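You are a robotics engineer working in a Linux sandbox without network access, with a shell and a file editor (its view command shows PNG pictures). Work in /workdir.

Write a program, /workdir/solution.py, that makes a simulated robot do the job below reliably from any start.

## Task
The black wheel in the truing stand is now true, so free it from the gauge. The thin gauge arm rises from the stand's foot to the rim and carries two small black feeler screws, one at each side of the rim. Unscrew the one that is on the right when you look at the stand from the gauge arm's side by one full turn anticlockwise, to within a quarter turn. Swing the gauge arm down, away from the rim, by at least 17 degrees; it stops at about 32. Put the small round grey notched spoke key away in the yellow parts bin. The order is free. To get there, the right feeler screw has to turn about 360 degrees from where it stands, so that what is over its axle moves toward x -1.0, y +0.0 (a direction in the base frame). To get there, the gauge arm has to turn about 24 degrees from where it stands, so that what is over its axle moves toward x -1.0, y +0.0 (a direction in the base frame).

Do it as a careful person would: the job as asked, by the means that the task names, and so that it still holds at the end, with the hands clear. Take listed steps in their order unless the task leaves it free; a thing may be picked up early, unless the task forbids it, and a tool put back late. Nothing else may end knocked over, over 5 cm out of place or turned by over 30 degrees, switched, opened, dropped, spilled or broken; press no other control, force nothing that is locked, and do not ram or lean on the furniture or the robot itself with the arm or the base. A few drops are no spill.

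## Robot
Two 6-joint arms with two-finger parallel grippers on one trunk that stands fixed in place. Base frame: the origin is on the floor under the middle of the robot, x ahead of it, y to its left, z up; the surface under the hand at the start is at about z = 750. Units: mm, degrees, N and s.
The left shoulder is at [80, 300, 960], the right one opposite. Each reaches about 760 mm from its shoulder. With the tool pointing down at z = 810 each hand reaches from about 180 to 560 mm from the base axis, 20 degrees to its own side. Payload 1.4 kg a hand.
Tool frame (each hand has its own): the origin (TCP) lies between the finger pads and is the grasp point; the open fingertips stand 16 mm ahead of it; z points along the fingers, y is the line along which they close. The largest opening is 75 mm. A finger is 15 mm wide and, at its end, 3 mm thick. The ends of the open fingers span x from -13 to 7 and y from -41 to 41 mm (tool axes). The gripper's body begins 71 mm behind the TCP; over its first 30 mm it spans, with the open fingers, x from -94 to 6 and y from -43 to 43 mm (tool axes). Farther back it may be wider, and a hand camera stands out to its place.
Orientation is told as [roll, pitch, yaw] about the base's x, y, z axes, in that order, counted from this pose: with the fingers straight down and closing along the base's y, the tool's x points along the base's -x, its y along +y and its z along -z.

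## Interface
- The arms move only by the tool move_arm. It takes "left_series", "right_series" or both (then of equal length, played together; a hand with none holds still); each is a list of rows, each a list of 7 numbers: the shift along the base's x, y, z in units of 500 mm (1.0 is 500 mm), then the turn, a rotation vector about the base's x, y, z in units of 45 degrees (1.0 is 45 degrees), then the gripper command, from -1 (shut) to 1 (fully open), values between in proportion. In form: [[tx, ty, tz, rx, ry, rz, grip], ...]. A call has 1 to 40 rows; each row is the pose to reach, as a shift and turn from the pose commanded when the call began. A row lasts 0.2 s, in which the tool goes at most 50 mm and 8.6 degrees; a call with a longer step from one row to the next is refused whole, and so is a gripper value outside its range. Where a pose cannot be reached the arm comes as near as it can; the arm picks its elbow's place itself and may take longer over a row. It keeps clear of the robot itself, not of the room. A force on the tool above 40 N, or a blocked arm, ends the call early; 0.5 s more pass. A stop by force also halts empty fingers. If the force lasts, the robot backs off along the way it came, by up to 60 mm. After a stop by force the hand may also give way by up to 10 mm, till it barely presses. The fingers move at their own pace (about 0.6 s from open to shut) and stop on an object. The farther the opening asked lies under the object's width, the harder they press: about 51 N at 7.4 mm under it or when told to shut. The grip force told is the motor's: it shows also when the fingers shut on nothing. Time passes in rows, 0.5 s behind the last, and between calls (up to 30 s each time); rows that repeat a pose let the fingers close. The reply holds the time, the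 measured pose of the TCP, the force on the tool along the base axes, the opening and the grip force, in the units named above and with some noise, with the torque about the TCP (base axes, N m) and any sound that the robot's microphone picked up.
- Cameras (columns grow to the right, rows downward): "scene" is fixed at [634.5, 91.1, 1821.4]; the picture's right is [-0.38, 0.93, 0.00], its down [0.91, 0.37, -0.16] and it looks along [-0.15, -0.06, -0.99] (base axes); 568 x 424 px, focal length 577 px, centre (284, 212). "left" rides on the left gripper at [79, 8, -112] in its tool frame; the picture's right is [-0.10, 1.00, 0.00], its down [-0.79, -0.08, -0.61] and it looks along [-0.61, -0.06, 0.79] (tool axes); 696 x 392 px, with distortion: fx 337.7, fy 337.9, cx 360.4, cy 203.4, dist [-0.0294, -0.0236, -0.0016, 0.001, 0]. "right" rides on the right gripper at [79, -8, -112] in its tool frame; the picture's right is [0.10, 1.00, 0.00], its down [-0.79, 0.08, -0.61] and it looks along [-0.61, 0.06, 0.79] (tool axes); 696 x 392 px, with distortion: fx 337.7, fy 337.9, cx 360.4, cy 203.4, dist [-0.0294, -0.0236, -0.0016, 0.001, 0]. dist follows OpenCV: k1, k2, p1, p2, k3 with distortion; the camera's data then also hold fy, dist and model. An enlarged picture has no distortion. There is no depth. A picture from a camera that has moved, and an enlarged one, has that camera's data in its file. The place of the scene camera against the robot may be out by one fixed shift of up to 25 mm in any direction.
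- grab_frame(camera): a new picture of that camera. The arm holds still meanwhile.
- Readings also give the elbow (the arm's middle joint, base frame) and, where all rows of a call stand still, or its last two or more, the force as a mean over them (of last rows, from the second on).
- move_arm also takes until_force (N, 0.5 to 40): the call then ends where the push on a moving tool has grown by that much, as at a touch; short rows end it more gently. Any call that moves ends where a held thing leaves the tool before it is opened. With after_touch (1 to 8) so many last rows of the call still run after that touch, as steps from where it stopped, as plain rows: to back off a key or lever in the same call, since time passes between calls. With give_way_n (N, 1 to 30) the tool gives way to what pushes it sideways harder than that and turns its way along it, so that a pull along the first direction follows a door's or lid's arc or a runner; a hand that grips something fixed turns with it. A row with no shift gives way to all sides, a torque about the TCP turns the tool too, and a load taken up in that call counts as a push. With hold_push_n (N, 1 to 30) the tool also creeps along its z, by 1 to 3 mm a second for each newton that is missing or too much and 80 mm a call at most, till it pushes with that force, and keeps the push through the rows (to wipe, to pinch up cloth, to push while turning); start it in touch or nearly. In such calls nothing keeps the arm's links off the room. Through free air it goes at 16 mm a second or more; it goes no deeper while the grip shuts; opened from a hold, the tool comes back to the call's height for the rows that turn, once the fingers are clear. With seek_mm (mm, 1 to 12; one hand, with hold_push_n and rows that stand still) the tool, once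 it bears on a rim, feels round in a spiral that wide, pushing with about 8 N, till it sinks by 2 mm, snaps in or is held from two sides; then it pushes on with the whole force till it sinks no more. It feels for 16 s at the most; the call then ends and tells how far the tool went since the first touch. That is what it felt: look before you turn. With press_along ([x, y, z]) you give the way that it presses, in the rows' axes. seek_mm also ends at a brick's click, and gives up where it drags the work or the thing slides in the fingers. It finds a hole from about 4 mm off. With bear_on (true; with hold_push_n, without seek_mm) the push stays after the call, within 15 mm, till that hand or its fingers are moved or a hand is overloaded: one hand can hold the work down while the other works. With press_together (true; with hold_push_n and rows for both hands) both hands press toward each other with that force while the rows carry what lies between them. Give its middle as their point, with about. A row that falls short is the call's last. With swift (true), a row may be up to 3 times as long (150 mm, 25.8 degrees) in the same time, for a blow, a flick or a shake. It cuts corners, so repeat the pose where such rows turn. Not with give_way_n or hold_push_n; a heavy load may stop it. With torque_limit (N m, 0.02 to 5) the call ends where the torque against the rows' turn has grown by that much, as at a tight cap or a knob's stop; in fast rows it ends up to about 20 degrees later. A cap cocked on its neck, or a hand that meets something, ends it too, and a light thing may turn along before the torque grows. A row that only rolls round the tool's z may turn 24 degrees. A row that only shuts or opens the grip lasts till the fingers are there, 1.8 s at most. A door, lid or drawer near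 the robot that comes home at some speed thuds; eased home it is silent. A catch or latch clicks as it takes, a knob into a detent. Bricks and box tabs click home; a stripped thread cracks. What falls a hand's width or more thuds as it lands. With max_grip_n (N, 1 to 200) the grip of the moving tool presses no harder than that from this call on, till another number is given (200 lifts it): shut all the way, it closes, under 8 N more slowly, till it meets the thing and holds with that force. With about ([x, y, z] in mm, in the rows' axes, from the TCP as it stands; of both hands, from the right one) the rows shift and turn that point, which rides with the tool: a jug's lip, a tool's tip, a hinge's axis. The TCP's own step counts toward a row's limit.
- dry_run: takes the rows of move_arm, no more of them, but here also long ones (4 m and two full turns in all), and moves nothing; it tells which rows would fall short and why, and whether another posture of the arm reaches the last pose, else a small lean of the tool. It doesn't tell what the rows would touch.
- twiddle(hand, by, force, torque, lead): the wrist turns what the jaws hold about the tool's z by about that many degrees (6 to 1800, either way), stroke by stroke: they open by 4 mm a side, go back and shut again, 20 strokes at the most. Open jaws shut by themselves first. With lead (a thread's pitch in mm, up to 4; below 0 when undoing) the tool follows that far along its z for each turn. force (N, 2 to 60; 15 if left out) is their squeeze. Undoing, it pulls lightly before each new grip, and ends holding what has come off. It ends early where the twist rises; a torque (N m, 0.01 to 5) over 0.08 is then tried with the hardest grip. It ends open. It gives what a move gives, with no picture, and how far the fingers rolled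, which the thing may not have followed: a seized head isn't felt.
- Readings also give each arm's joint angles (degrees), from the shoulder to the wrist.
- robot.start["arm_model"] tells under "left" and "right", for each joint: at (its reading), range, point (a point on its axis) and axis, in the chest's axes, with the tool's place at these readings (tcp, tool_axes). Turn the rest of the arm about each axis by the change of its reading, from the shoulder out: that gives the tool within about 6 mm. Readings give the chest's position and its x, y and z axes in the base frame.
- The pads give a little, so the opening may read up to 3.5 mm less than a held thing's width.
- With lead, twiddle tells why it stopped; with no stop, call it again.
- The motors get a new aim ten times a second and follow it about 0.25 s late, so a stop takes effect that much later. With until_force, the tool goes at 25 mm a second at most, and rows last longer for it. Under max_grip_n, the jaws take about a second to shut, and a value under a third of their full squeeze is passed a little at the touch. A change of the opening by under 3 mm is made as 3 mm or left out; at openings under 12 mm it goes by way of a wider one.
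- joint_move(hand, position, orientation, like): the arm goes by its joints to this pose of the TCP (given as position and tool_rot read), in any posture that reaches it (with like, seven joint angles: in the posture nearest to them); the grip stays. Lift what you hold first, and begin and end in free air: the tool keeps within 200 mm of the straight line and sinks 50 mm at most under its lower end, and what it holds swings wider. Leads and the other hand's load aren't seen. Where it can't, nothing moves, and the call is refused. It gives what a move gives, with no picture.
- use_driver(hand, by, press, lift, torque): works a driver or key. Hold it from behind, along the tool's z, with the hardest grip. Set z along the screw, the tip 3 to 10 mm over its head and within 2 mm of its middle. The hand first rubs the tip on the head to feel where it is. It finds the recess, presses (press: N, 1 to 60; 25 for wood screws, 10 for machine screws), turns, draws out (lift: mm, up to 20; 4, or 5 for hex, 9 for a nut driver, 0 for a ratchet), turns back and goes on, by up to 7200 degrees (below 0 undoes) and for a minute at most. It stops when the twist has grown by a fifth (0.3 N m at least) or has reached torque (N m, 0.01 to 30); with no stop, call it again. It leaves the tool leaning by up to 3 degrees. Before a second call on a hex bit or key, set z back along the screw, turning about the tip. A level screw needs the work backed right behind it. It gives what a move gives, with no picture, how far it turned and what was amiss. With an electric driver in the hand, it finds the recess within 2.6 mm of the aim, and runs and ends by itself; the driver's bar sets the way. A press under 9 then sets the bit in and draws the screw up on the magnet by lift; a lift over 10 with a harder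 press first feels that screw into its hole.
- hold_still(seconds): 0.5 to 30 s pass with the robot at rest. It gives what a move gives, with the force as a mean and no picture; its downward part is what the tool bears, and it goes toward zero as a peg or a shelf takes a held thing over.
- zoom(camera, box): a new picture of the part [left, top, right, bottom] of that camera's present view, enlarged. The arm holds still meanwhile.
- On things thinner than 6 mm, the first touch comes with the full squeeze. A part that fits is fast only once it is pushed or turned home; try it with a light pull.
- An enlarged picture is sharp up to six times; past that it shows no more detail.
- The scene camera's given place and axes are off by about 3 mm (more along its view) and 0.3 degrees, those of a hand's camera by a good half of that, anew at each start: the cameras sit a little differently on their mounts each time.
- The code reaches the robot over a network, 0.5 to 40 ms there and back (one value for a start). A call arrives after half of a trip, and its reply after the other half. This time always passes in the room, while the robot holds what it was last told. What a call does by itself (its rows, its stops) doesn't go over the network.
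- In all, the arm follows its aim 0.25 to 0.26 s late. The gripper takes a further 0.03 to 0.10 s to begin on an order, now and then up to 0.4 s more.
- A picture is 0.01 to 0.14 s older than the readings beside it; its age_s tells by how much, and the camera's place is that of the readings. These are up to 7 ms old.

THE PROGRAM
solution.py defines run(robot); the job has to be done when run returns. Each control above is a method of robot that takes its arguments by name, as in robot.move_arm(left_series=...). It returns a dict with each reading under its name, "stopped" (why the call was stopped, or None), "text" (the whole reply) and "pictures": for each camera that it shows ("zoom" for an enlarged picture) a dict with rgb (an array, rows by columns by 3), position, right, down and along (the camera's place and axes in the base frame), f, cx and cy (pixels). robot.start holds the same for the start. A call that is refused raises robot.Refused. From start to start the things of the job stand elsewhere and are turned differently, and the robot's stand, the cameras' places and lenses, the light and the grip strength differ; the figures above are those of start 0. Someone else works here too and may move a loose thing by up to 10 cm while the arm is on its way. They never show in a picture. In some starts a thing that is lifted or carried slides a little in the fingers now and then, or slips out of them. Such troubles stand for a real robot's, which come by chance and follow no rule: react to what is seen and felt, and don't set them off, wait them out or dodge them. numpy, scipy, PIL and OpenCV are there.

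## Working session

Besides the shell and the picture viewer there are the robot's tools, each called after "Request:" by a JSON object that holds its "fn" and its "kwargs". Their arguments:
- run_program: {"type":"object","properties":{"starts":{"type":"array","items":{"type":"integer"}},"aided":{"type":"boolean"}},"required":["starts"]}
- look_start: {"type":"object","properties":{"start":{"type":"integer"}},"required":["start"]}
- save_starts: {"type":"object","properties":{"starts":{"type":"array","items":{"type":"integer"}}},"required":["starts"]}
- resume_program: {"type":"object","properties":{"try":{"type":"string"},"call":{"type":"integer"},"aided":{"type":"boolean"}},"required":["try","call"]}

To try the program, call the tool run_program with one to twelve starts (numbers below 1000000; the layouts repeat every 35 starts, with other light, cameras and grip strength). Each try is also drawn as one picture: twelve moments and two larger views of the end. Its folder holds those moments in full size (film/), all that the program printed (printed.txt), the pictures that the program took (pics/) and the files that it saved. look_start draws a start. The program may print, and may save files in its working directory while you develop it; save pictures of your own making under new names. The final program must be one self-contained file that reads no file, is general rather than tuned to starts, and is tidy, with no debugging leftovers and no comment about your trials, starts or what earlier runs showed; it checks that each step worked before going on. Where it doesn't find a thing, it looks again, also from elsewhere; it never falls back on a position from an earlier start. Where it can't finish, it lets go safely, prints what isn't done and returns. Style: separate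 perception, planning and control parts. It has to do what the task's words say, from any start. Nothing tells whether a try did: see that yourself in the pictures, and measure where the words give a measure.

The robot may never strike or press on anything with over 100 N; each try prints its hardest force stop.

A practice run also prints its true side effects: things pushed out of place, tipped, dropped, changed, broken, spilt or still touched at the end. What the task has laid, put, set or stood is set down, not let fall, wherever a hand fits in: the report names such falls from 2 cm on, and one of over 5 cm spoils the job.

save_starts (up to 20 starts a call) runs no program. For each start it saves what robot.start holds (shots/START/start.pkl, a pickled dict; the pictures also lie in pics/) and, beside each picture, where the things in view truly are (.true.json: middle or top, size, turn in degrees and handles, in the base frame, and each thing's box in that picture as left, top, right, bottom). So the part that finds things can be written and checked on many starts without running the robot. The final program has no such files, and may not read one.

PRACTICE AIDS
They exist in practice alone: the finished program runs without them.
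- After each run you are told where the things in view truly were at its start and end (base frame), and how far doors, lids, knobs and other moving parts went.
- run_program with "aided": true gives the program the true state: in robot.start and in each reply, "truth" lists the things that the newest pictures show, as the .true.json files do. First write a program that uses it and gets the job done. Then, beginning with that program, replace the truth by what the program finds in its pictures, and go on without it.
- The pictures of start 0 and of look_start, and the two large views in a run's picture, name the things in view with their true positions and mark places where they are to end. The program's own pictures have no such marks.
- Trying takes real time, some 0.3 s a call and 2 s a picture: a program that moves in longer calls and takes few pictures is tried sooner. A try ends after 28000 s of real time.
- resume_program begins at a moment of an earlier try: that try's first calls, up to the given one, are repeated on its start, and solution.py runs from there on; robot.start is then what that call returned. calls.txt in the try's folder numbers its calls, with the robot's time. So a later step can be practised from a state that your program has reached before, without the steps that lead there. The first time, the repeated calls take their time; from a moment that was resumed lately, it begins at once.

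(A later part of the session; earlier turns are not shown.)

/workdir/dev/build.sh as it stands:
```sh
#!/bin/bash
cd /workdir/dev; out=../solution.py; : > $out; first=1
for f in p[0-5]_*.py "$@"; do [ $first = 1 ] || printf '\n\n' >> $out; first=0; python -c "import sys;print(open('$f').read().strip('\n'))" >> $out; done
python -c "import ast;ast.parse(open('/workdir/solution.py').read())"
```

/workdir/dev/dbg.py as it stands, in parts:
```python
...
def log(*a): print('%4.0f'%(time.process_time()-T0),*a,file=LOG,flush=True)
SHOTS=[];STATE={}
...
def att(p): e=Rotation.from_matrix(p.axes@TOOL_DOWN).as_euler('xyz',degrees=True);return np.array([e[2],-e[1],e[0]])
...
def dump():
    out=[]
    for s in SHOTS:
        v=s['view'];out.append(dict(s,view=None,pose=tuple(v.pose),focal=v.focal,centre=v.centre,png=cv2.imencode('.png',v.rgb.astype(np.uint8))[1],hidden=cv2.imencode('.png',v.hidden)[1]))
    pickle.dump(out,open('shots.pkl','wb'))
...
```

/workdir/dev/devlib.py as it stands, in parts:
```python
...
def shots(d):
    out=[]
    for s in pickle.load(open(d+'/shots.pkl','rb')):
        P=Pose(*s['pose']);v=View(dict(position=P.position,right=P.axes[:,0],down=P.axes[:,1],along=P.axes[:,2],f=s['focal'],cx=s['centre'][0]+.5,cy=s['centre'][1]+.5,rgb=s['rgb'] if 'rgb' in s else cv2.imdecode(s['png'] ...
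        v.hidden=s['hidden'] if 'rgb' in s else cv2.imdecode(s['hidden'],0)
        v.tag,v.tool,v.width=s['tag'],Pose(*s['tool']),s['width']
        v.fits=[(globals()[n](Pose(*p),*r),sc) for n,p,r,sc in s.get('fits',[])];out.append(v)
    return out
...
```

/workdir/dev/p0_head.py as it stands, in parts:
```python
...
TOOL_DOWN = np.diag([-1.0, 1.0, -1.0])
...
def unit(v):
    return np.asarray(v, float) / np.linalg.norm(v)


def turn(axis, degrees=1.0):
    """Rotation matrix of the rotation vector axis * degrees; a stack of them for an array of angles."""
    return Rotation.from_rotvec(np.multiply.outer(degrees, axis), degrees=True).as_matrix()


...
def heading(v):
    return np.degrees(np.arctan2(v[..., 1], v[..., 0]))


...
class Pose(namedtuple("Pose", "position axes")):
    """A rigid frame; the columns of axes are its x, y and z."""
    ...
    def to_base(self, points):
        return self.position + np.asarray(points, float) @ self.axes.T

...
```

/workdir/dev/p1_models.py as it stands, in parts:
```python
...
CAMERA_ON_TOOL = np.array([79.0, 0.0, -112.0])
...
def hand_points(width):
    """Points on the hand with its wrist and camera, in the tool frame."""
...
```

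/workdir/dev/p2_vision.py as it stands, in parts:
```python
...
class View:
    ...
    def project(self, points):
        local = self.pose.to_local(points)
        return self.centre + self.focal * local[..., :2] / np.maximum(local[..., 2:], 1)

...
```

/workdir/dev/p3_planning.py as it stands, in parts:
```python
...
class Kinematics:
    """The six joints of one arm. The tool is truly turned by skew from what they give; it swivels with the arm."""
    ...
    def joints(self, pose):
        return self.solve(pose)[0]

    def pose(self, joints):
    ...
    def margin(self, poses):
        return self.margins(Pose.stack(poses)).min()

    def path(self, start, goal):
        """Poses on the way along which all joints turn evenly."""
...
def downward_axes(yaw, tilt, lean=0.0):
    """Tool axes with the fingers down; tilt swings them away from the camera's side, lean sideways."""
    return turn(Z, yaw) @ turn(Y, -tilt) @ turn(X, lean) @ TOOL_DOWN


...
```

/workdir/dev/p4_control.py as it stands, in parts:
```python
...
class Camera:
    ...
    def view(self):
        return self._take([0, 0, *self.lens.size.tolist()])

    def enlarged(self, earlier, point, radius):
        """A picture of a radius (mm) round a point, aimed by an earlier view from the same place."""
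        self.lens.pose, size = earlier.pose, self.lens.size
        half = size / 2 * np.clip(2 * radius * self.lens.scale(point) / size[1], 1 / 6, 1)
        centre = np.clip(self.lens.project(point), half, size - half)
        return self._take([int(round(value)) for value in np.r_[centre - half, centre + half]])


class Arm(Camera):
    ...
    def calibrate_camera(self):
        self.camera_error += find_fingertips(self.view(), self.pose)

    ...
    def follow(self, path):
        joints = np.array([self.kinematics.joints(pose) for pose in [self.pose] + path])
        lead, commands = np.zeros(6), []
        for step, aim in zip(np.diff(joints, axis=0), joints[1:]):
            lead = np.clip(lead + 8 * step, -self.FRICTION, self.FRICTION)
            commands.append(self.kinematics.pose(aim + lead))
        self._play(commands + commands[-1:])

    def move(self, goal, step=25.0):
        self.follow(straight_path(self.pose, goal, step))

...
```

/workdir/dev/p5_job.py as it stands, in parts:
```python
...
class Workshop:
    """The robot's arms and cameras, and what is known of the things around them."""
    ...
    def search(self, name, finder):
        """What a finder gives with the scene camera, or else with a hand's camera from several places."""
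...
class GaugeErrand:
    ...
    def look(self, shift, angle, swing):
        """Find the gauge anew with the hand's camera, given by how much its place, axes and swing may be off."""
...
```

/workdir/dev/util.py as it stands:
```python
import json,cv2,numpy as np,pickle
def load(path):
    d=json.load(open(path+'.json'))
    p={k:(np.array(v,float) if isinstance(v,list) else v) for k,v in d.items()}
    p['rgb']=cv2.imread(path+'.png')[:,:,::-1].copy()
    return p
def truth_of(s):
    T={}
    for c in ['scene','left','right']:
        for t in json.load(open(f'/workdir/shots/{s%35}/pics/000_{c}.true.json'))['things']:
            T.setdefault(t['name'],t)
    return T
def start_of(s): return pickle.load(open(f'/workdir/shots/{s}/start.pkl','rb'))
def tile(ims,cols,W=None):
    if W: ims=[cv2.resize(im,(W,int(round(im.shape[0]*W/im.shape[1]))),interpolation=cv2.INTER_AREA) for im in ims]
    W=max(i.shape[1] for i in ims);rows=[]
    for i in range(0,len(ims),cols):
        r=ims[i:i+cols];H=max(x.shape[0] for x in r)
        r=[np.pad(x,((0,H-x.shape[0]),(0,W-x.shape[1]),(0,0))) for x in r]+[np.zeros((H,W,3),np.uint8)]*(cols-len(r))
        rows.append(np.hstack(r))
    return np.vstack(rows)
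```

View /workdir/dev/t.png

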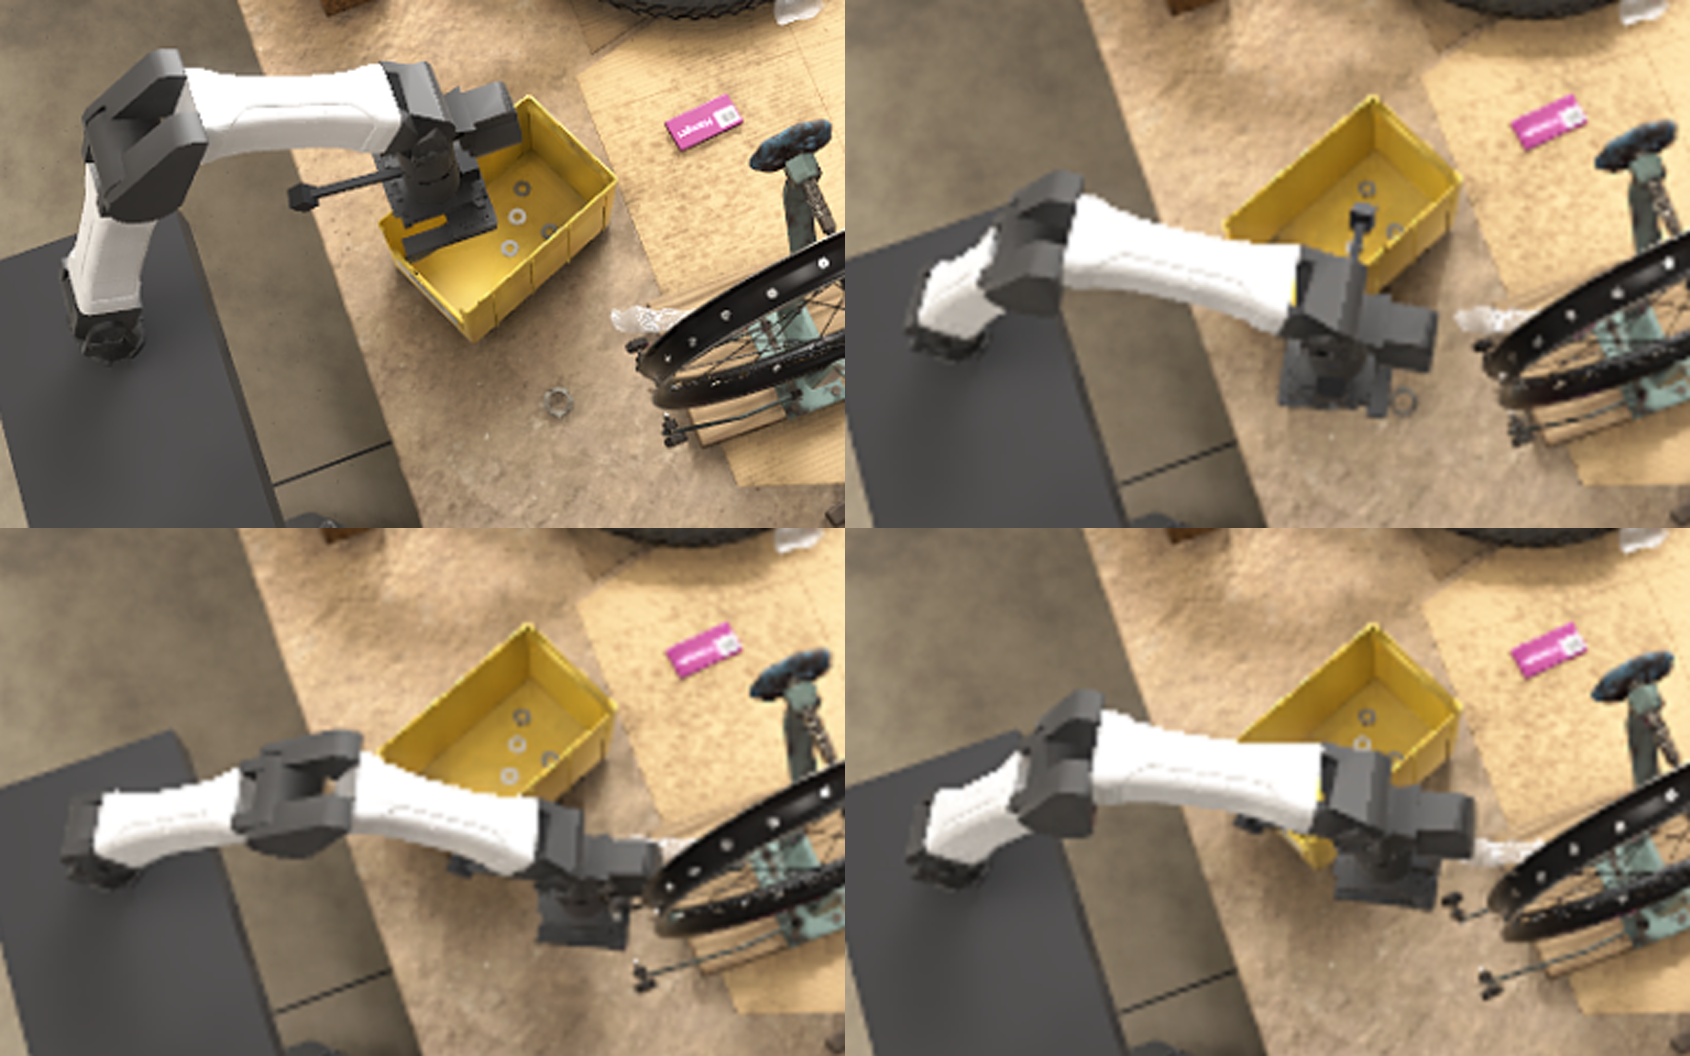

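```bash
cd /workdir/dev; cat > e13.py <<'E'
def _run(robot):
    shop=Workshop(robot);L,R=shop.arms
    for a in shop.arms: a.calibrate_camera()
    gl=Pose(np.array([380.,190,900]),downward_axes(-19,0))
    L.follow(L.kinematics.path(L.pose,gl))
    best=None
    for yaw,tilt,x,y,z in product(range(40,100,10),range(60,131,10),(250,300,350),(-200,-150),(1000,1040,1080)):
        p=Pose(np.array([x,y,z],float),turn(Z,yaw)@turn(Y,-tilt)@TOOL_DOWN)
        cam=p.to_base(CAMERA_ON_TOOL);look=p.axes@[-.61,0,.79];t=np.array([440,170,1070])-cam
        c=np.degrees(np.arccos(look@unit(t)))+abs(np.degrees(np.arcsin(unit(t)[2])))+abs(heading(t)-71)
        if R.kinematics.margin([p])>4 and (best is None or c<best[0]): best=(c,p)
    log('best',best[0],best[1].position,att(best[1]))
    R.follow(R.kinematics.path(R.pose,best[1]))
    for g in (gl,Pose(gl.position,downward_axes(-19-80,0)),Pose(gl.position,downward_axes(-19,20,25))):
        L.move(g)
        w=shop.scene.view();shop.scene.enlarged(w,L.pose.position+170*Z+30*X,150)
        v=R.view();R.enlarged(v,L.pose.position+150*Z+30*X,150)
        pickle.dump((tuple(L.pose),L.kinematics.joints(L.pose)),open(f'pose{len(SHOTS)}.pkl','wb'))
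        log(L.pose.position,L.kinematics.joints(L.pose),L.reply['left_joint angles'])
E
./build.sh dbg.py e13.py
```

```text
(no output)
```

Request:
{"fn": "run_program", "kwargs": {"starts": [0]}}

```text
start 0: the program ran to its end; ended at 14 s after 20 calls; force stops 0; side effects: none; picture: runs/019_start0/film.png
truly, at the start (base frame, mm): right feeler screw middle [664.0, -7.0, 1020.0], turned to -0.0 degrees (shut 2160.0, open -1440.0); gauge arm middle [737.0, 53.0, 916.0], turned to 0.5 degrees (shut 0.0, open 32.0); round spoke key middle [521.0, 135.0, 753.0], turned 52.0 degrees; yellow parts bin middle [595.0, 295.0, 812.0], turned -94.0 degrees; axle washer middle [594.0, 283.0, 755.0], turned -94.0 degrees; axle washer middle [631.0, 304.0, 755.0], turned -94.0 degrees; axle washer middle [643.0, 261.0, 755.0], turned -94.0 degrees; axle washer middle [662.0, 325.0, 755.0], turned -94.0 degrees; left feeler screw middle [663.0, 87.0, 1025.0], turned to 0.0 degrees (shut 2160.0, open -1440.0); narrow clear bag middle [745.0, 176.0, 772.0]; spoke nipple middle [702.0, 44.0, 981.0], turned to -15.0 degrees (shut 720.0, open -900.0); thick cardboard core middle [799.0, -210.0, 787.0], turned -90.0 degrees
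truly, at the end (base frame, mm): right feeler screw middle [664.0, -7.0, 1020.0], turned to -0.0 degrees (shut 2160.0, open -1440.0); gauge arm middle [737.0, 53.0, 916.0], turned to 0.5 degrees (shut 0.0, open 32.0); round spoke key middle [521.0, 135.0, 753.0], turned 52.0 degrees; yellow parts bin middle [595.0, 295.0, 812.0], turned -94.0 degrees; axle washer middle [594.0, 283.0, 755.0], turned -94.0 degrees; axle washer middle [643.0, 261.0, 755.0], turned -94.0 degrees; axle washer middle [631.0, 304.0, 755.0], turned -94.0 degrees; left feeler screw middle [663.0, 87.0, 1025.0], turned to 0.0 degrees (shut 2160.0, open -1440.0); axle washer middle [662.0, 325.0, 755.0], turned -94.0 degrees; spoke nipple middle [702.0, 44.0, 981.0], turned to -15.0 degrees (shut 720.0, open -900.0); narrow clear bag middle [745.0, 176.0, 772.0]; spoke nipple middle [684.0, 32.0, 1186.0], turned to -270.0 degrees (shut 720.0, open -900.0)
truly, parts that move: right feeler screw turns from 2160 (shut) to -1440 (open) degrees: -0 at the start, -0 to -0 on the way, -0 at the end; gauge arm turns from 0 (shut) to 32 (open) degrees: 0.5 at the start, 0.5 to 0.5 on the way, 0.5 at the end; left feeler screw turns from 2160 (shut) to -1440 (open) degrees: 0 at the start, 0 to 0 on the way, 0 at the end; spoke nipple turns from 720 (shut) to -900 (open) degrees: -15 at the start, -15 to -15 on the way, -15 at the end; spoke nipple turns from 720 (shut) to -900 (open) degrees: 0 at the start, 0 to 0 on the way, 0 at the end; spoke nipple turns from 720 (shut) to -900 (open) degrees: -15 at the start, -15 to -15 on the way, -15 at the end; spoke nipple turns from 720 (shut) to -900 (open) degrees: 0 at the start, 0 to 0 on the way, 0 at the end; spoke nipple turns from 720 (shut) to -900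 (open) degrees: 0 at the start, 0 to 0 on the way, 0 at the end
pics 14 cpu 1 []
```

```bash
cd /workdir/dev; cat ../runs/019_start0/log.txt | cut -c1-160; cat > t_wr.py <<'E'
exec(open('/workdir/dev/devlib.py').read())
d='/workdir/runs/019_start0';V=shots(d);K=Kinematics(1);ims=[]
for n in (6,10,14):
    p,j=pickle.load(open(f'{d}/pose{n}.pkl','rb'));p=Pose(*p)
    for v in (V[n-3],V[n-1]):
        im=np.clip((v.rgb[:,:,::-1]/255)**.6*255,0,255).astype(np.uint8).copy()
        for u in v.project(p.to_base(hand_points(75))): cv2.circle(im,tuple(np.round(u).astype(int)),1,(0,255,0),-1)
        ims.append(im)
cv2.imwrite('t.png',tile(ims,2,696))
E
python t_wr.py
```

```text
   0 left cam err [ 0.   1.4 -1. ]
   0 right cam err [-1.6  1.9 -0.9]
   0    l t2 4 at [376.9 189.7 899.9] miss [-3.1 -0.3 -0.1] 0.1 w 75.0 F [-1.3  1.2 -3.8]
   0 best 10.025685200162249 [ 300. -200. 1080.] [70. 60. -0.]
   0    r t5 14 at [ 300.4 -199.4 1080.3] miss [0.4 0.6 0.3] 0.4 w 75.0 F [ 1.3  0.8 -0.7]
   0    l t6 1 at [378.4 190.6 899.9] miss [-1.6  0.6 -0.1] 0.4 w 75.0 F [ 0.1 -0.5  0.7]
   0 [378.4 190.6 899.9] [19.  26.2 90.6 63.6 90.   0.1] [18.9, 26.2, 0.0, 90.6, 63.6, 90.0, 0.1]
   0    l t10 14 at [380.3 189.6 900.2] miss [ 0.3 -0.4  0.2] 0.4 w 75.0 F [ 6.  -2.1  0.7]
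   0 [380.3 189.6 900.2] [ 26.1  18.8 100.9  60.   89.9 -72.8] [26.1, 18.9, 0.0, 100.8, 60.0, 89.9, -72.8]
   0    l t14 15 at [379.4 190.4 898.1] miss [-0.6  0.4 -1.9] 0.5 w 75.0 F [0.9 0.7 1.9]
   0 [379.4 190.4 898.1] [ 30.9  13.4 111.2  41.3 118.1  12.5] [30.9, 13.5, 0.0, 111.1, 41.3, 118.2, 12.5]
```

View /workdir/dev/t.png

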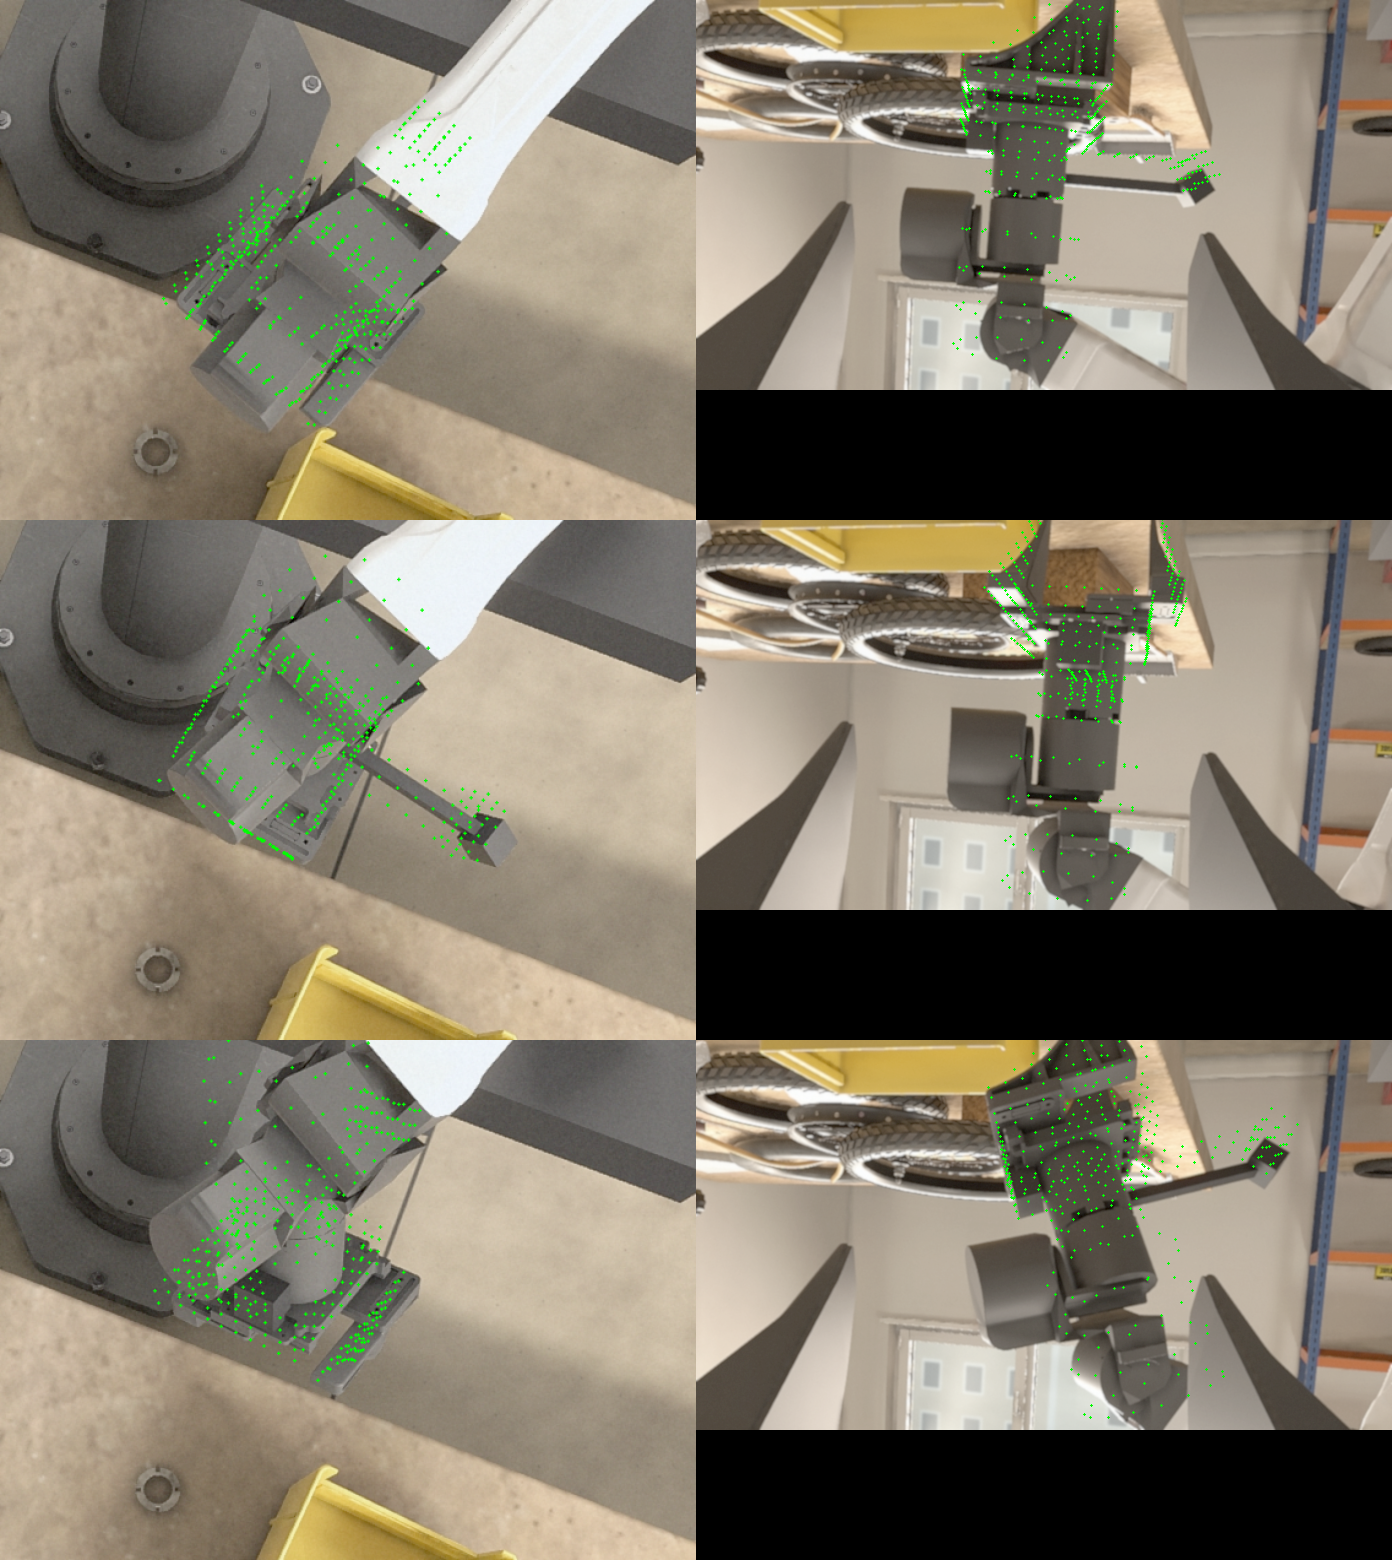

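```bash
cd /workdir/dev; cat t_plan.py; python - <<'E'
import glob,re,numpy as np
np.set_printoptions(precision=0,suppress=True,linewidth=200)
first=[];later=[];bl=[];miss=[]
vec=lambda s:np.array(s.split(),float)
for d in sorted(glob.glob('../runs/01[5-8]_start*')):
    L=open(d+'/log.txt').read().split('\n');prev=None;kind=None;n=0;grip=False
    for i,l in enumerate(L):
        m=re.search(r' reach \[(.*?)\]',l)
        if m: prev=None;r=vec(m.group(1))
        m=re.search(r'#\d+ (key|bin) \S+ \[(.*?)\]',l)
        if m:
            kind=m.group(1)
            if 'skew' not in L[i+1] and kind=='key': scene=vec(m.group(2))
        if ' stand ' in l: kind='stand'
        m=re.search(r'skew .* anchor \[(.*?)\]',l)
        if m and kind!='stand':
            a=vec(m.group(1))
            if prev is None:
                if kind=='key': first.append((round(np.linalg.norm((a-scene)[:2])),d[-11:]))
            else: (later if kind=='key' else bl).append(np.linalg.norm((a-prev)[:2]))
            prev=a
        m=re.search(r'miss \[(.*?)\]',l)
        if m and not any(w in L[i+1] for w in('relaxed','insisted')): miss.append((round(np.linalg.norm(vec(m.group(1))),1),d[-11:],i))
print(sorted(first)[::-1][:12],len(first));print(np.sort(later)[::-1][:12]);print(np.sort(bl)[::-1][:12]);print(sorted(miss)[::-1][:25])
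E
grep -E "key|EXC" ../runs/016_start85/log.txt | head -20 | cut -c1-120
```

```text
exec(open('/workdir/dev/devlib.py').read())
kin=Kinematics(1)
def att(p):
    e=Rotation.from_matrix(p.axes@TOOL_DOWN).as_euler('xyz',degrees=True);return np.round([e[2],-e[1],e[0]]).astype(int)
for s in map(int,sys.argv[1:] or range(35)):
    st,b=true_stand(s),true_bin(s);T=truth_of(s);key=Key.at(T['round spoke key']['centre']);S=Surroundings([st,b])
    W=[t['centre'] for c in ['scene','left'] for t in json.load(open(f'/workdir/shots/{s}/pics/000_{c}.true.json'))['things'] if t['name']=='axle washer']
    W=b.pose.to_local(W);C=np.vstack([W+turn(Z,a)@[11,0,0] for a in range(0,360,45)])
    t0=time.time();p=plan_pick(kin,S,key);t1=time.time();q=plan_place(kin,S,b._replace(contents=C));t2=time.time()
    def info(r,th,w):
        if not r: return None
        ps=[r.at(th,x) for x in np.linspace(0,1,21)]
        return '%s room %.0f marg %.0f top %s'%(att(ps[0]),S.clearance(ps,hand_points(w)),kin.margin(ps),(ps[-1].position-ps[0].position)[:2].round().astype(int))
    for r,th in ((p,key),(q,b)):
        top=r.at(th,1);L=plan_lookout(kin,S,top,th);route=plan_route(kin,S,L,top,34)
        print('   sight',[int(off_sight(r.at(th,x),th)) for x in (1,.65)],'lookout',(L.position-top.position).astype(int),att(L),int(off_sight(L,th)),'route',len(route),int(S.clearance(route,hand_points(34))),end='')
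    print()
    sp=q and q.bottom.to_base([0,0,16])[:2]
    print(s,'pick',info(p,key,56),'| bin',b.anchor[:2].astype(int),int(T['yellow parts bin']['yaw']),q and sp.astype(int),info(q,b,45),q and int(np.linalg.norm(C[:,:2]-sp,axis=1).min()),'%.0f %.0f'%(t1-t0,t2-t1),flush=True)
[(103, '015_start39'), (27, '016_start83'), (26, '018_start53'), (23, '015_start83'), (22, '016_start66'), (21, '015_start41'), (20, '017_start57'), (20, '016_start57'), (20, '015_start57'), (18, '016_start87'), (17, '017_start49'), (17, '015_start87')] 37
[8. 8. 5. 5. 5. 4. 4. 4. 4. 3. 3. 3.]
[5. 4. 4. 3. 3. 3. 3. 3. 3. 2. 2. 2.]
[(np.float64(23.5), '015_start83', 63), (np.float64(23.3), '018_start68', 28), (np.float64(17.4), '018_start68', 31), (np.float64(17.2), '015_start85', 87), (np.float64(16.7), '015_start83', 73), (np.float64(16.1), '018_start68', 34), (np.float64(13.3), '015_start87', 60), (np.float64(10.9), '015_start83', 32), (np.float64(9.3), '015_start87', 59), (np.float64(8.7), '015_start57', 74), (np.float64(7.9), '016_start57', 76), (np.float64(7.7), '015_start87', 32), (np.float64(7.4), '017_start47', 114), (np.float64(7.4), '015_start87', 67), (np.float64(7.2), '017_start36', 40), (np.float64(6.7), '015_start87', 56), (np.float64(6.7), '015_start61', 131), (np.float64(6.5), '016_start57', 173), (np.float64(6.4), '018_start53', 2), (np.float64(6.3), '017_start57', 74), (np.float64(6.3), '016_start87', 106), (np.float64(6.3), '015_start39', 36), (np.float64(6.1), '015_start39', 31), (np.float64(6.0), '015_start87', 50), (np.float64(5.9), '017_start36', 28)]
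   8 #14 key 0.95 [504.2 111.8 760.1] d [ 1.2 -1.7 10.1] rot [0. 0. 0.]
   9 #16 key 0.96 [502.5 106.1 747.6] d [ 0.3 -0.7 -2.4] rot [ 0.9  1.8 -0. ]
   9 #18 key 0.96 [508.1 101.8 750.1] d [-0.1 -0.1  0.6] rot [ 0.1 -0.1  0. ]
   9 #20 key 0.96 [508.4 101.  749.8] d [-1.  -0.6 -0.3] rot [0.1 0.1 0. ]
  23 #25 key 0.97 [675.3 279.5 750.1] d [ 1.3 -0.7 -6.3] rot [ 1.2  1.8 -0. ]
```

```bash
cd /workdir/dev; for r in 015_start39 015_start85 016_start85; do echo $r; grep -E "key|EXC|reach| bin " ../runs/$r/log.txt | sed -n '1,/DONE Key/p'| head -14 | cut -c1-110; done; grep -l "no longer" ../runs/*/log.txt
```

```text
015_start39
   2 #6 bin 0.991 [661.  312.2 761.1] yaw -1.5 d [ 4.  -5.9 11.1] rot [ -0.8  -0.  179.9]
   2 #9 key 0.13 [631.8 363.4 749.1] d [-0.2  0.4 -0.9] rot [-0. -0.  0.]
   2 #10 key 0.18 [662.4 335.3 749.7] d [-1.1  0.8 -0.3] rot [-0. -0. -0.]
   2 #11 key 0.16 [608.  393.  749.7] d [-1.5  0.  -0.3] rot [-0. -0.  0.]
   2 #13 key 0.93 [564.8 142.8 763.6] d [ 1.8 -0.7 13.6] rot [0. 0. 0.]
   2 reach [561.2 138.7 766.9] [-130.9  -19.8    0. ] top [536.5 145.7 926.9] [-130.9  -28.4    0. ] room 25 m
   2 #15 key 0.32 [598.9 227.8 748.9] d [ 0.2  0.  -1.1] rot [ 0.2 -1.   0. ]
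   3 #16 key 0.94 [554.7 131.  750.8] d [-0.6  0.7  0.8] rot [-0.8  0.8 -0. ]
   3 #18 key 0.94 [557.4 135.5 749.5] d [ 0.1  0.5 -1.4] rot [-0.8 -0.8 -0. ]
   3 #20 key 0.94 [556.8 137.1 749.3] d [ 0.8  0.3 -0. ] rot [-0.3 -0.4 -0. ]
  25 reach [689.4 259.  776.5] [ 86.2   2.3 -27.7] top [653.5 257.  936.5] [ 86.4   2.7 -27.7] room 9 margin 5
  25 #21 bin 0.991 [655.3 312.3 753.5] yaw -3.1 d [-5.7  0.1  3.5] rot [ 0.3 -1.6 -1.6]
  26 #22 bin 0.991 [650.4 310.  755.1] yaw -3.2 d [ 0.2 -1.4  2. ] rot [ 0.3  0.1 -0.1]
  26 #23 bin 0.988 [651.7 308.8 754. ] yaw -4.2 d [ 1.1 -0.3 -0.9] rot [-0.2  0.6 -1.1]
015_start85
   8 #11 bin 0.992 [640.8 273.6 750.9] yaw 172.2 d [ 0.7 -1.4  0.9] rot [-0.   0.1  0.1]
   8 #14 key 0.95 [504.2 111.8 760.1] d [ 1.2 -1.7 10.1] rot [0. 0. 0.]
   8 reach [503.7 114.  766.6] [-78.6   8.    0. ] top [450.6 139.2 926.6] [-78.6   7.7   0. ] room 24 margin 
   8 #16 key 0.95 [502.7 106.5 747.1] d [ 0.5 -1.9 -2.9] rot [ 0.8  2.1 -0. ]
   8 #18 key 0.95 [508.8 101.9 750. ] d [-0.4 -0.6  0.5] rot [ 0.2 -0.1  0. ]
   9 EXC attempt Trouble('the key is no longer where it was')
   9 #21 bin 0.992 [640.9 273.7 750.7] yaw 172.3 d [ 0.7 -1.3  0.7] rot [-0.   0.   0.2]
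   9 #24 key 0.21 [676.1 183.4 749.9] d [ 0.6  0.9 -0.1] rot [-0. -0.  0.]
   9 #25 key 0.14 [653.4 219.9 749.3] d [ 0.4 -0.1 -0.7] rot [-0. -0. -0.]
   9 #26 key 0.07 [469.9 308.1 750. ] d [-0.1 -0.4 -0. ] rot [0. 0. 0.]
   9 #28 key 0.16 [728.5 415.3 749.3] d [-1.  -0.2 -0.7] rot [-0. -0.  0.]
   9 #29 key 0.18 [717.8 341.5 749.2] d [-1.2  1.  -0.8] rot [-0. -0. -0.]
   9 #31 key 0.12 [853.5 163.4 750.3] d [0.5 0.4 0.3] rot [0. 0. 0.]
   9 #32 key 0.21 [828.8 222.4 748.6] d [-0.2 -0.6 -1.4] rot [-0.  0.  0.]
016_start85
   8 #11 bin 0.992 [640.8 273.6 750.9] yaw 172.2 d [ 0.7 -1.4  0.9] rot [-0.   0.1  0.1]
   8 #14 key 0.95 [504.2 111.8 760.1] d [ 1.2 -1.7 10.1] rot [0. 0. 0.]
   9 reach [502.3 113.6 766.7] [-42.8   9.1   0. ] top [460.6 132.1 926.7] [-42.8   9.5   0. ] room 22 margin 
   9 #16 key 0.96 [502.5 106.1 747.6] d [ 0.3 -0.7 -2.4] rot [ 0.9  1.8 -0. ]
   9 #18 key 0.96 [508.1 101.8 750.1] d [-0.1 -0.1  0.6] rot [ 0.1 -0.1  0. ]
   9 #20 key 0.96 [508.4 101.  749.8] d [-1.  -0.6 -0.3] rot [0.1 0.1 0. ]
  21 reach [671.  289.7 776.4] [-94.1  -6.9  25. ] top [633.9 293.8 936.4] [-93.2  -8.8  25.1] room 12 margin 
  22 #21 bin 0.984 [653.2 260.6 745.6] yaw 171.3 d [ 12.3 -13.   -4.4] rot [-0.  -2.  -0.9]
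  23 #22 bin 0.990 [645.7 261.1 744.4] yaw 171.7 d [-1.   0.3 -0.5] rot [0.  0.1 0.4]
  23 #23 bin 0.995 [647.2 261.  744.4] yaw 172.1 d [ 1.2 -0.1  0. ] rot [-0.2  0.2  0.4]
  23 #25 key 0.97 [675.3 279.5 750.1] d [ 1.3 -0.7 -6.3] rot [ 1.2  1.8 -0. ]
../runs/011_start0/log.txt
../runs/015_start57/log.txt
../runs/015_start83/log.txt
../runs/015_start85/log.txt
../runs/015_start87/log.txt
../runs/016_start57/log.txt
```

```bash
cd /workdir/dev; for r in 015_start85 016_start57 015_start87; do echo $r; grep -E "key 0.[6-9]|EXC|reach| bin " ../runs/$r/log.txt | sed -n '1,/DONE Key/p'| head -16 | cut -c1-110; done
```

```text
015_start85
   8 #11 bin 0.992 [640.8 273.6 750.9] yaw 172.2 d [ 0.7 -1.4  0.9] rot [-0.   0.1  0.1]
   8 #14 key 0.95 [504.2 111.8 760.1] d [ 1.2 -1.7 10.1] rot [0. 0. 0.]
   8 reach [503.7 114.  766.6] [-78.6   8.    0. ] top [450.6 139.2 926.6] [-78.6   7.7   0. ] room 24 margin 
   8 #16 key 0.95 [502.7 106.5 747.1] d [ 0.5 -1.9 -2.9] rot [ 0.8  2.1 -0. ]
   8 #18 key 0.95 [508.8 101.9 750. ] d [-0.4 -0.6  0.5] rot [ 0.2 -0.1  0. ]
   9 EXC attempt Trouble('the key is no longer where it was')
   9 #21 bin 0.992 [640.9 273.7 750.7] yaw 172.3 d [ 0.7 -1.3  0.7] rot [-0.   0.   0.2]
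  10 #38 key 0.95 [485.4  35.4 760.3] d [ 1.9  0.4 10.3] rot [ 0.  0. -0.]
  10 reach [482.   37.6 766.9] [-31.9  14.8   0. ] top [435.2  83.  926.9] [-31.9  14.4  -0. ] room 40 margin 
  10 #40 key 0.96 [490.1  28.3 749.2] d [-0.8 -0.6 -0.8] rot [ 0.2 -0.   0. ]
  10 #42 key 0.95 [489.5  25.6 749.8] d [-0.5 -0.7  0.4] rot [-0.2 -0.2  0. ]
  10 #44 key 0.95 [489.3  25.2 748.5] d [ 0.1 -0.7 -1.2] rot [ 0.1 -0.  -0. ]
  22 reach [673.6 335.6 772.3] [ 79.6  46.5 -19. ] top [670.6 342.7 932.3] [ 89.9  60.8 -27.3] room 16 margin 
  22 #45 bin 0.336 [654.3 287.5 744.1] yaw 170.3 d [13.5 13.9 -5.9] rot [-1.7  1.8 -1.9]
  22 EXC attempt Trouble('the bin is no longer where it was')
  23 #47 bin 0.992 [641.  273.5 751. ] yaw 172.3 d [ 0.8 -1.8  1. ] rot [-0.1  0.   0.1]
016_start57
  10 #11 bin 0.970 [600.8 334.7 753.6] yaw 107.9 d [-2.3 -3.3  3.6] rot [-0.   0.1 -1.1]
  10 #18 key 0.94 [472.8 187.4 756. ] d [2.8 0.4 6. ] rot [-0.  0.  0.]
  10 reach [472.8 187.5 766. ] [-78.2   0.1   0. ] top [426.5 193.2 926. ] [-78.2  -2.6   0. ] room 23 margin 
  11 #20 key 0.95 [459.2 215.1 747.2] d [-1.2 -0.3 -2.8] rot [2.6 4.5 0. ]
  11 #22 key 0.95 [473.7 205.  750.5] d [-0.7  1.   1.1] rot [0. 0. 0.]
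  11 #24 key 0.97 [473.1 203.8 750. ] d [-0.7  0.2 -0.5] rot [-0.1  0.2  0. ]
  17 reach [665.1 354.7 769.2] [16.  48.2  2. ] top [680.2 355.8 929.2] [15.4 57.1  2.4] room 20 margin 14
  18 #25 bin 0.819 [596.4 342.9 734.9] yaw 108.7 d [ -4.4   8.1 -15.1] rot [-0.4  1.6  0.9]
  18 EXC attempt Trouble('the bin is no longer where it was')
  18 #27 bin 0.970 [600.8 334.6 753.6] yaw 107.9 d [-2.3 -3.4  3.6] rot [-0.1  0.2 -1.1]
  23 reach [664.  357.3 769. ] [16.8 47.6  0.9] top [678.5 359.1 929. ] [16.3 62.7  1.3] room 20 margin 17
  24 #28 bin 0.931 [603.6 349.4 699.3] yaw -71.6 d [  2.8  14.8 -50.7] rot [   0.2   -2.8 -179.4]
  34 EXC attempt Trouble("the hand can't reach there")
  34 #30 bin 0.969 [601.  334.9 753.7] yaw 107.9 d [-3.8 -4.2  3.7] rot [-0.1  0.2  0.6]
  40 reach [666.8 356.8 768.7] [18.  49.1 -0.1] top [673.8 362.7 928.7] [18.1 57.2 -0.2] room 20 margin 16
  41 #31 bin 0.924 [598.4 346.4 694.3] yaw -71.2 d [ -2.6  11.6 -55.7] rot [  -0.5   -7.  -179. ]
015_start87
   2 #6 bin 0.994 [649.  313.6 742.8] yaw 64.8 d [-1.7 -0.3 -7.2] rot [-0.3  0.2  0.1]
   2 #13 key 0.94 [558.6 112.1 754.4] d [ 0.1 -1.4  4.4] rot [0. 0. 0.]
   2 reach [553.2 112.9 766.9] [-7.8 19.8  0. ] top [482.2 110.4 926.9] [-7.8 20.5  0. ] room 39 margin 14
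   3 #15 key 0.95 [537.6 134.8 743.7] d [ 3.5 -0.8 -6.3] rot [3.  2.9 0. ]
   3 #17 key 0.96 [547.5 127.3 747. ] d [-1.1 -0.9  1.2] rot [-0.1 -0.1  0. ]
   3 #19 key 0.95 [547.  127.3 746.9] d [-0.2 -0.2 -0. ] rot [-0.1 -0.1 -0. ]
  13 reach [712.3 288.9 769.5] [-24.8  49.3   4.5] top [722.4 280.4 929.5] [-26.4  59.3   5.8] room 19 margin 
  14 #20 bin 0.408 [631.2 296.4 758.9] yaw 64.5 d [-17.8 -17.1   8.9] rot [-7.3  1.9 -0.2]
  14 EXC attempt Trouble('the bin is no longer where it was')
  15 #22 bin 0.994 [649.  313.7 742.4] yaw 64.8 d [-2.2 -0.1 -7.6] rot [-0.3  0.2  0.5]
  25 reach [712.3 289.9 769.1] [-24.   50.    3.3] top [722.6 279.1 929.1] [-25.3  60.7   4.3] room 20 margin 
  25 #23 bin 0.452 [672.3 305.7 741.9] yaw 66.5 d [23.3 -7.9 -8.1] rot [1.  2.9 1.8]
  25 EXC attempt Trouble('the bin is no longer where it was')
  26 #25 bin 0.994 [648.9 313.7 742.5] yaw 64.7 d [-2.2 -0.  -7.5] rot [-0.3  0.3  0.1]
  35 reach [712.2 288.8 769.1] [-23.8  49.5   2.6] top [722.8 280.  929.1] [-24.7  60.2   3.4] room 20 margin 
  35 #26 bin 0.467 [672.8 302.9 743.9] yaw 66.8 d [ 24.  -10.8  -6.1] rot [0.8 3.1 2. ]
```

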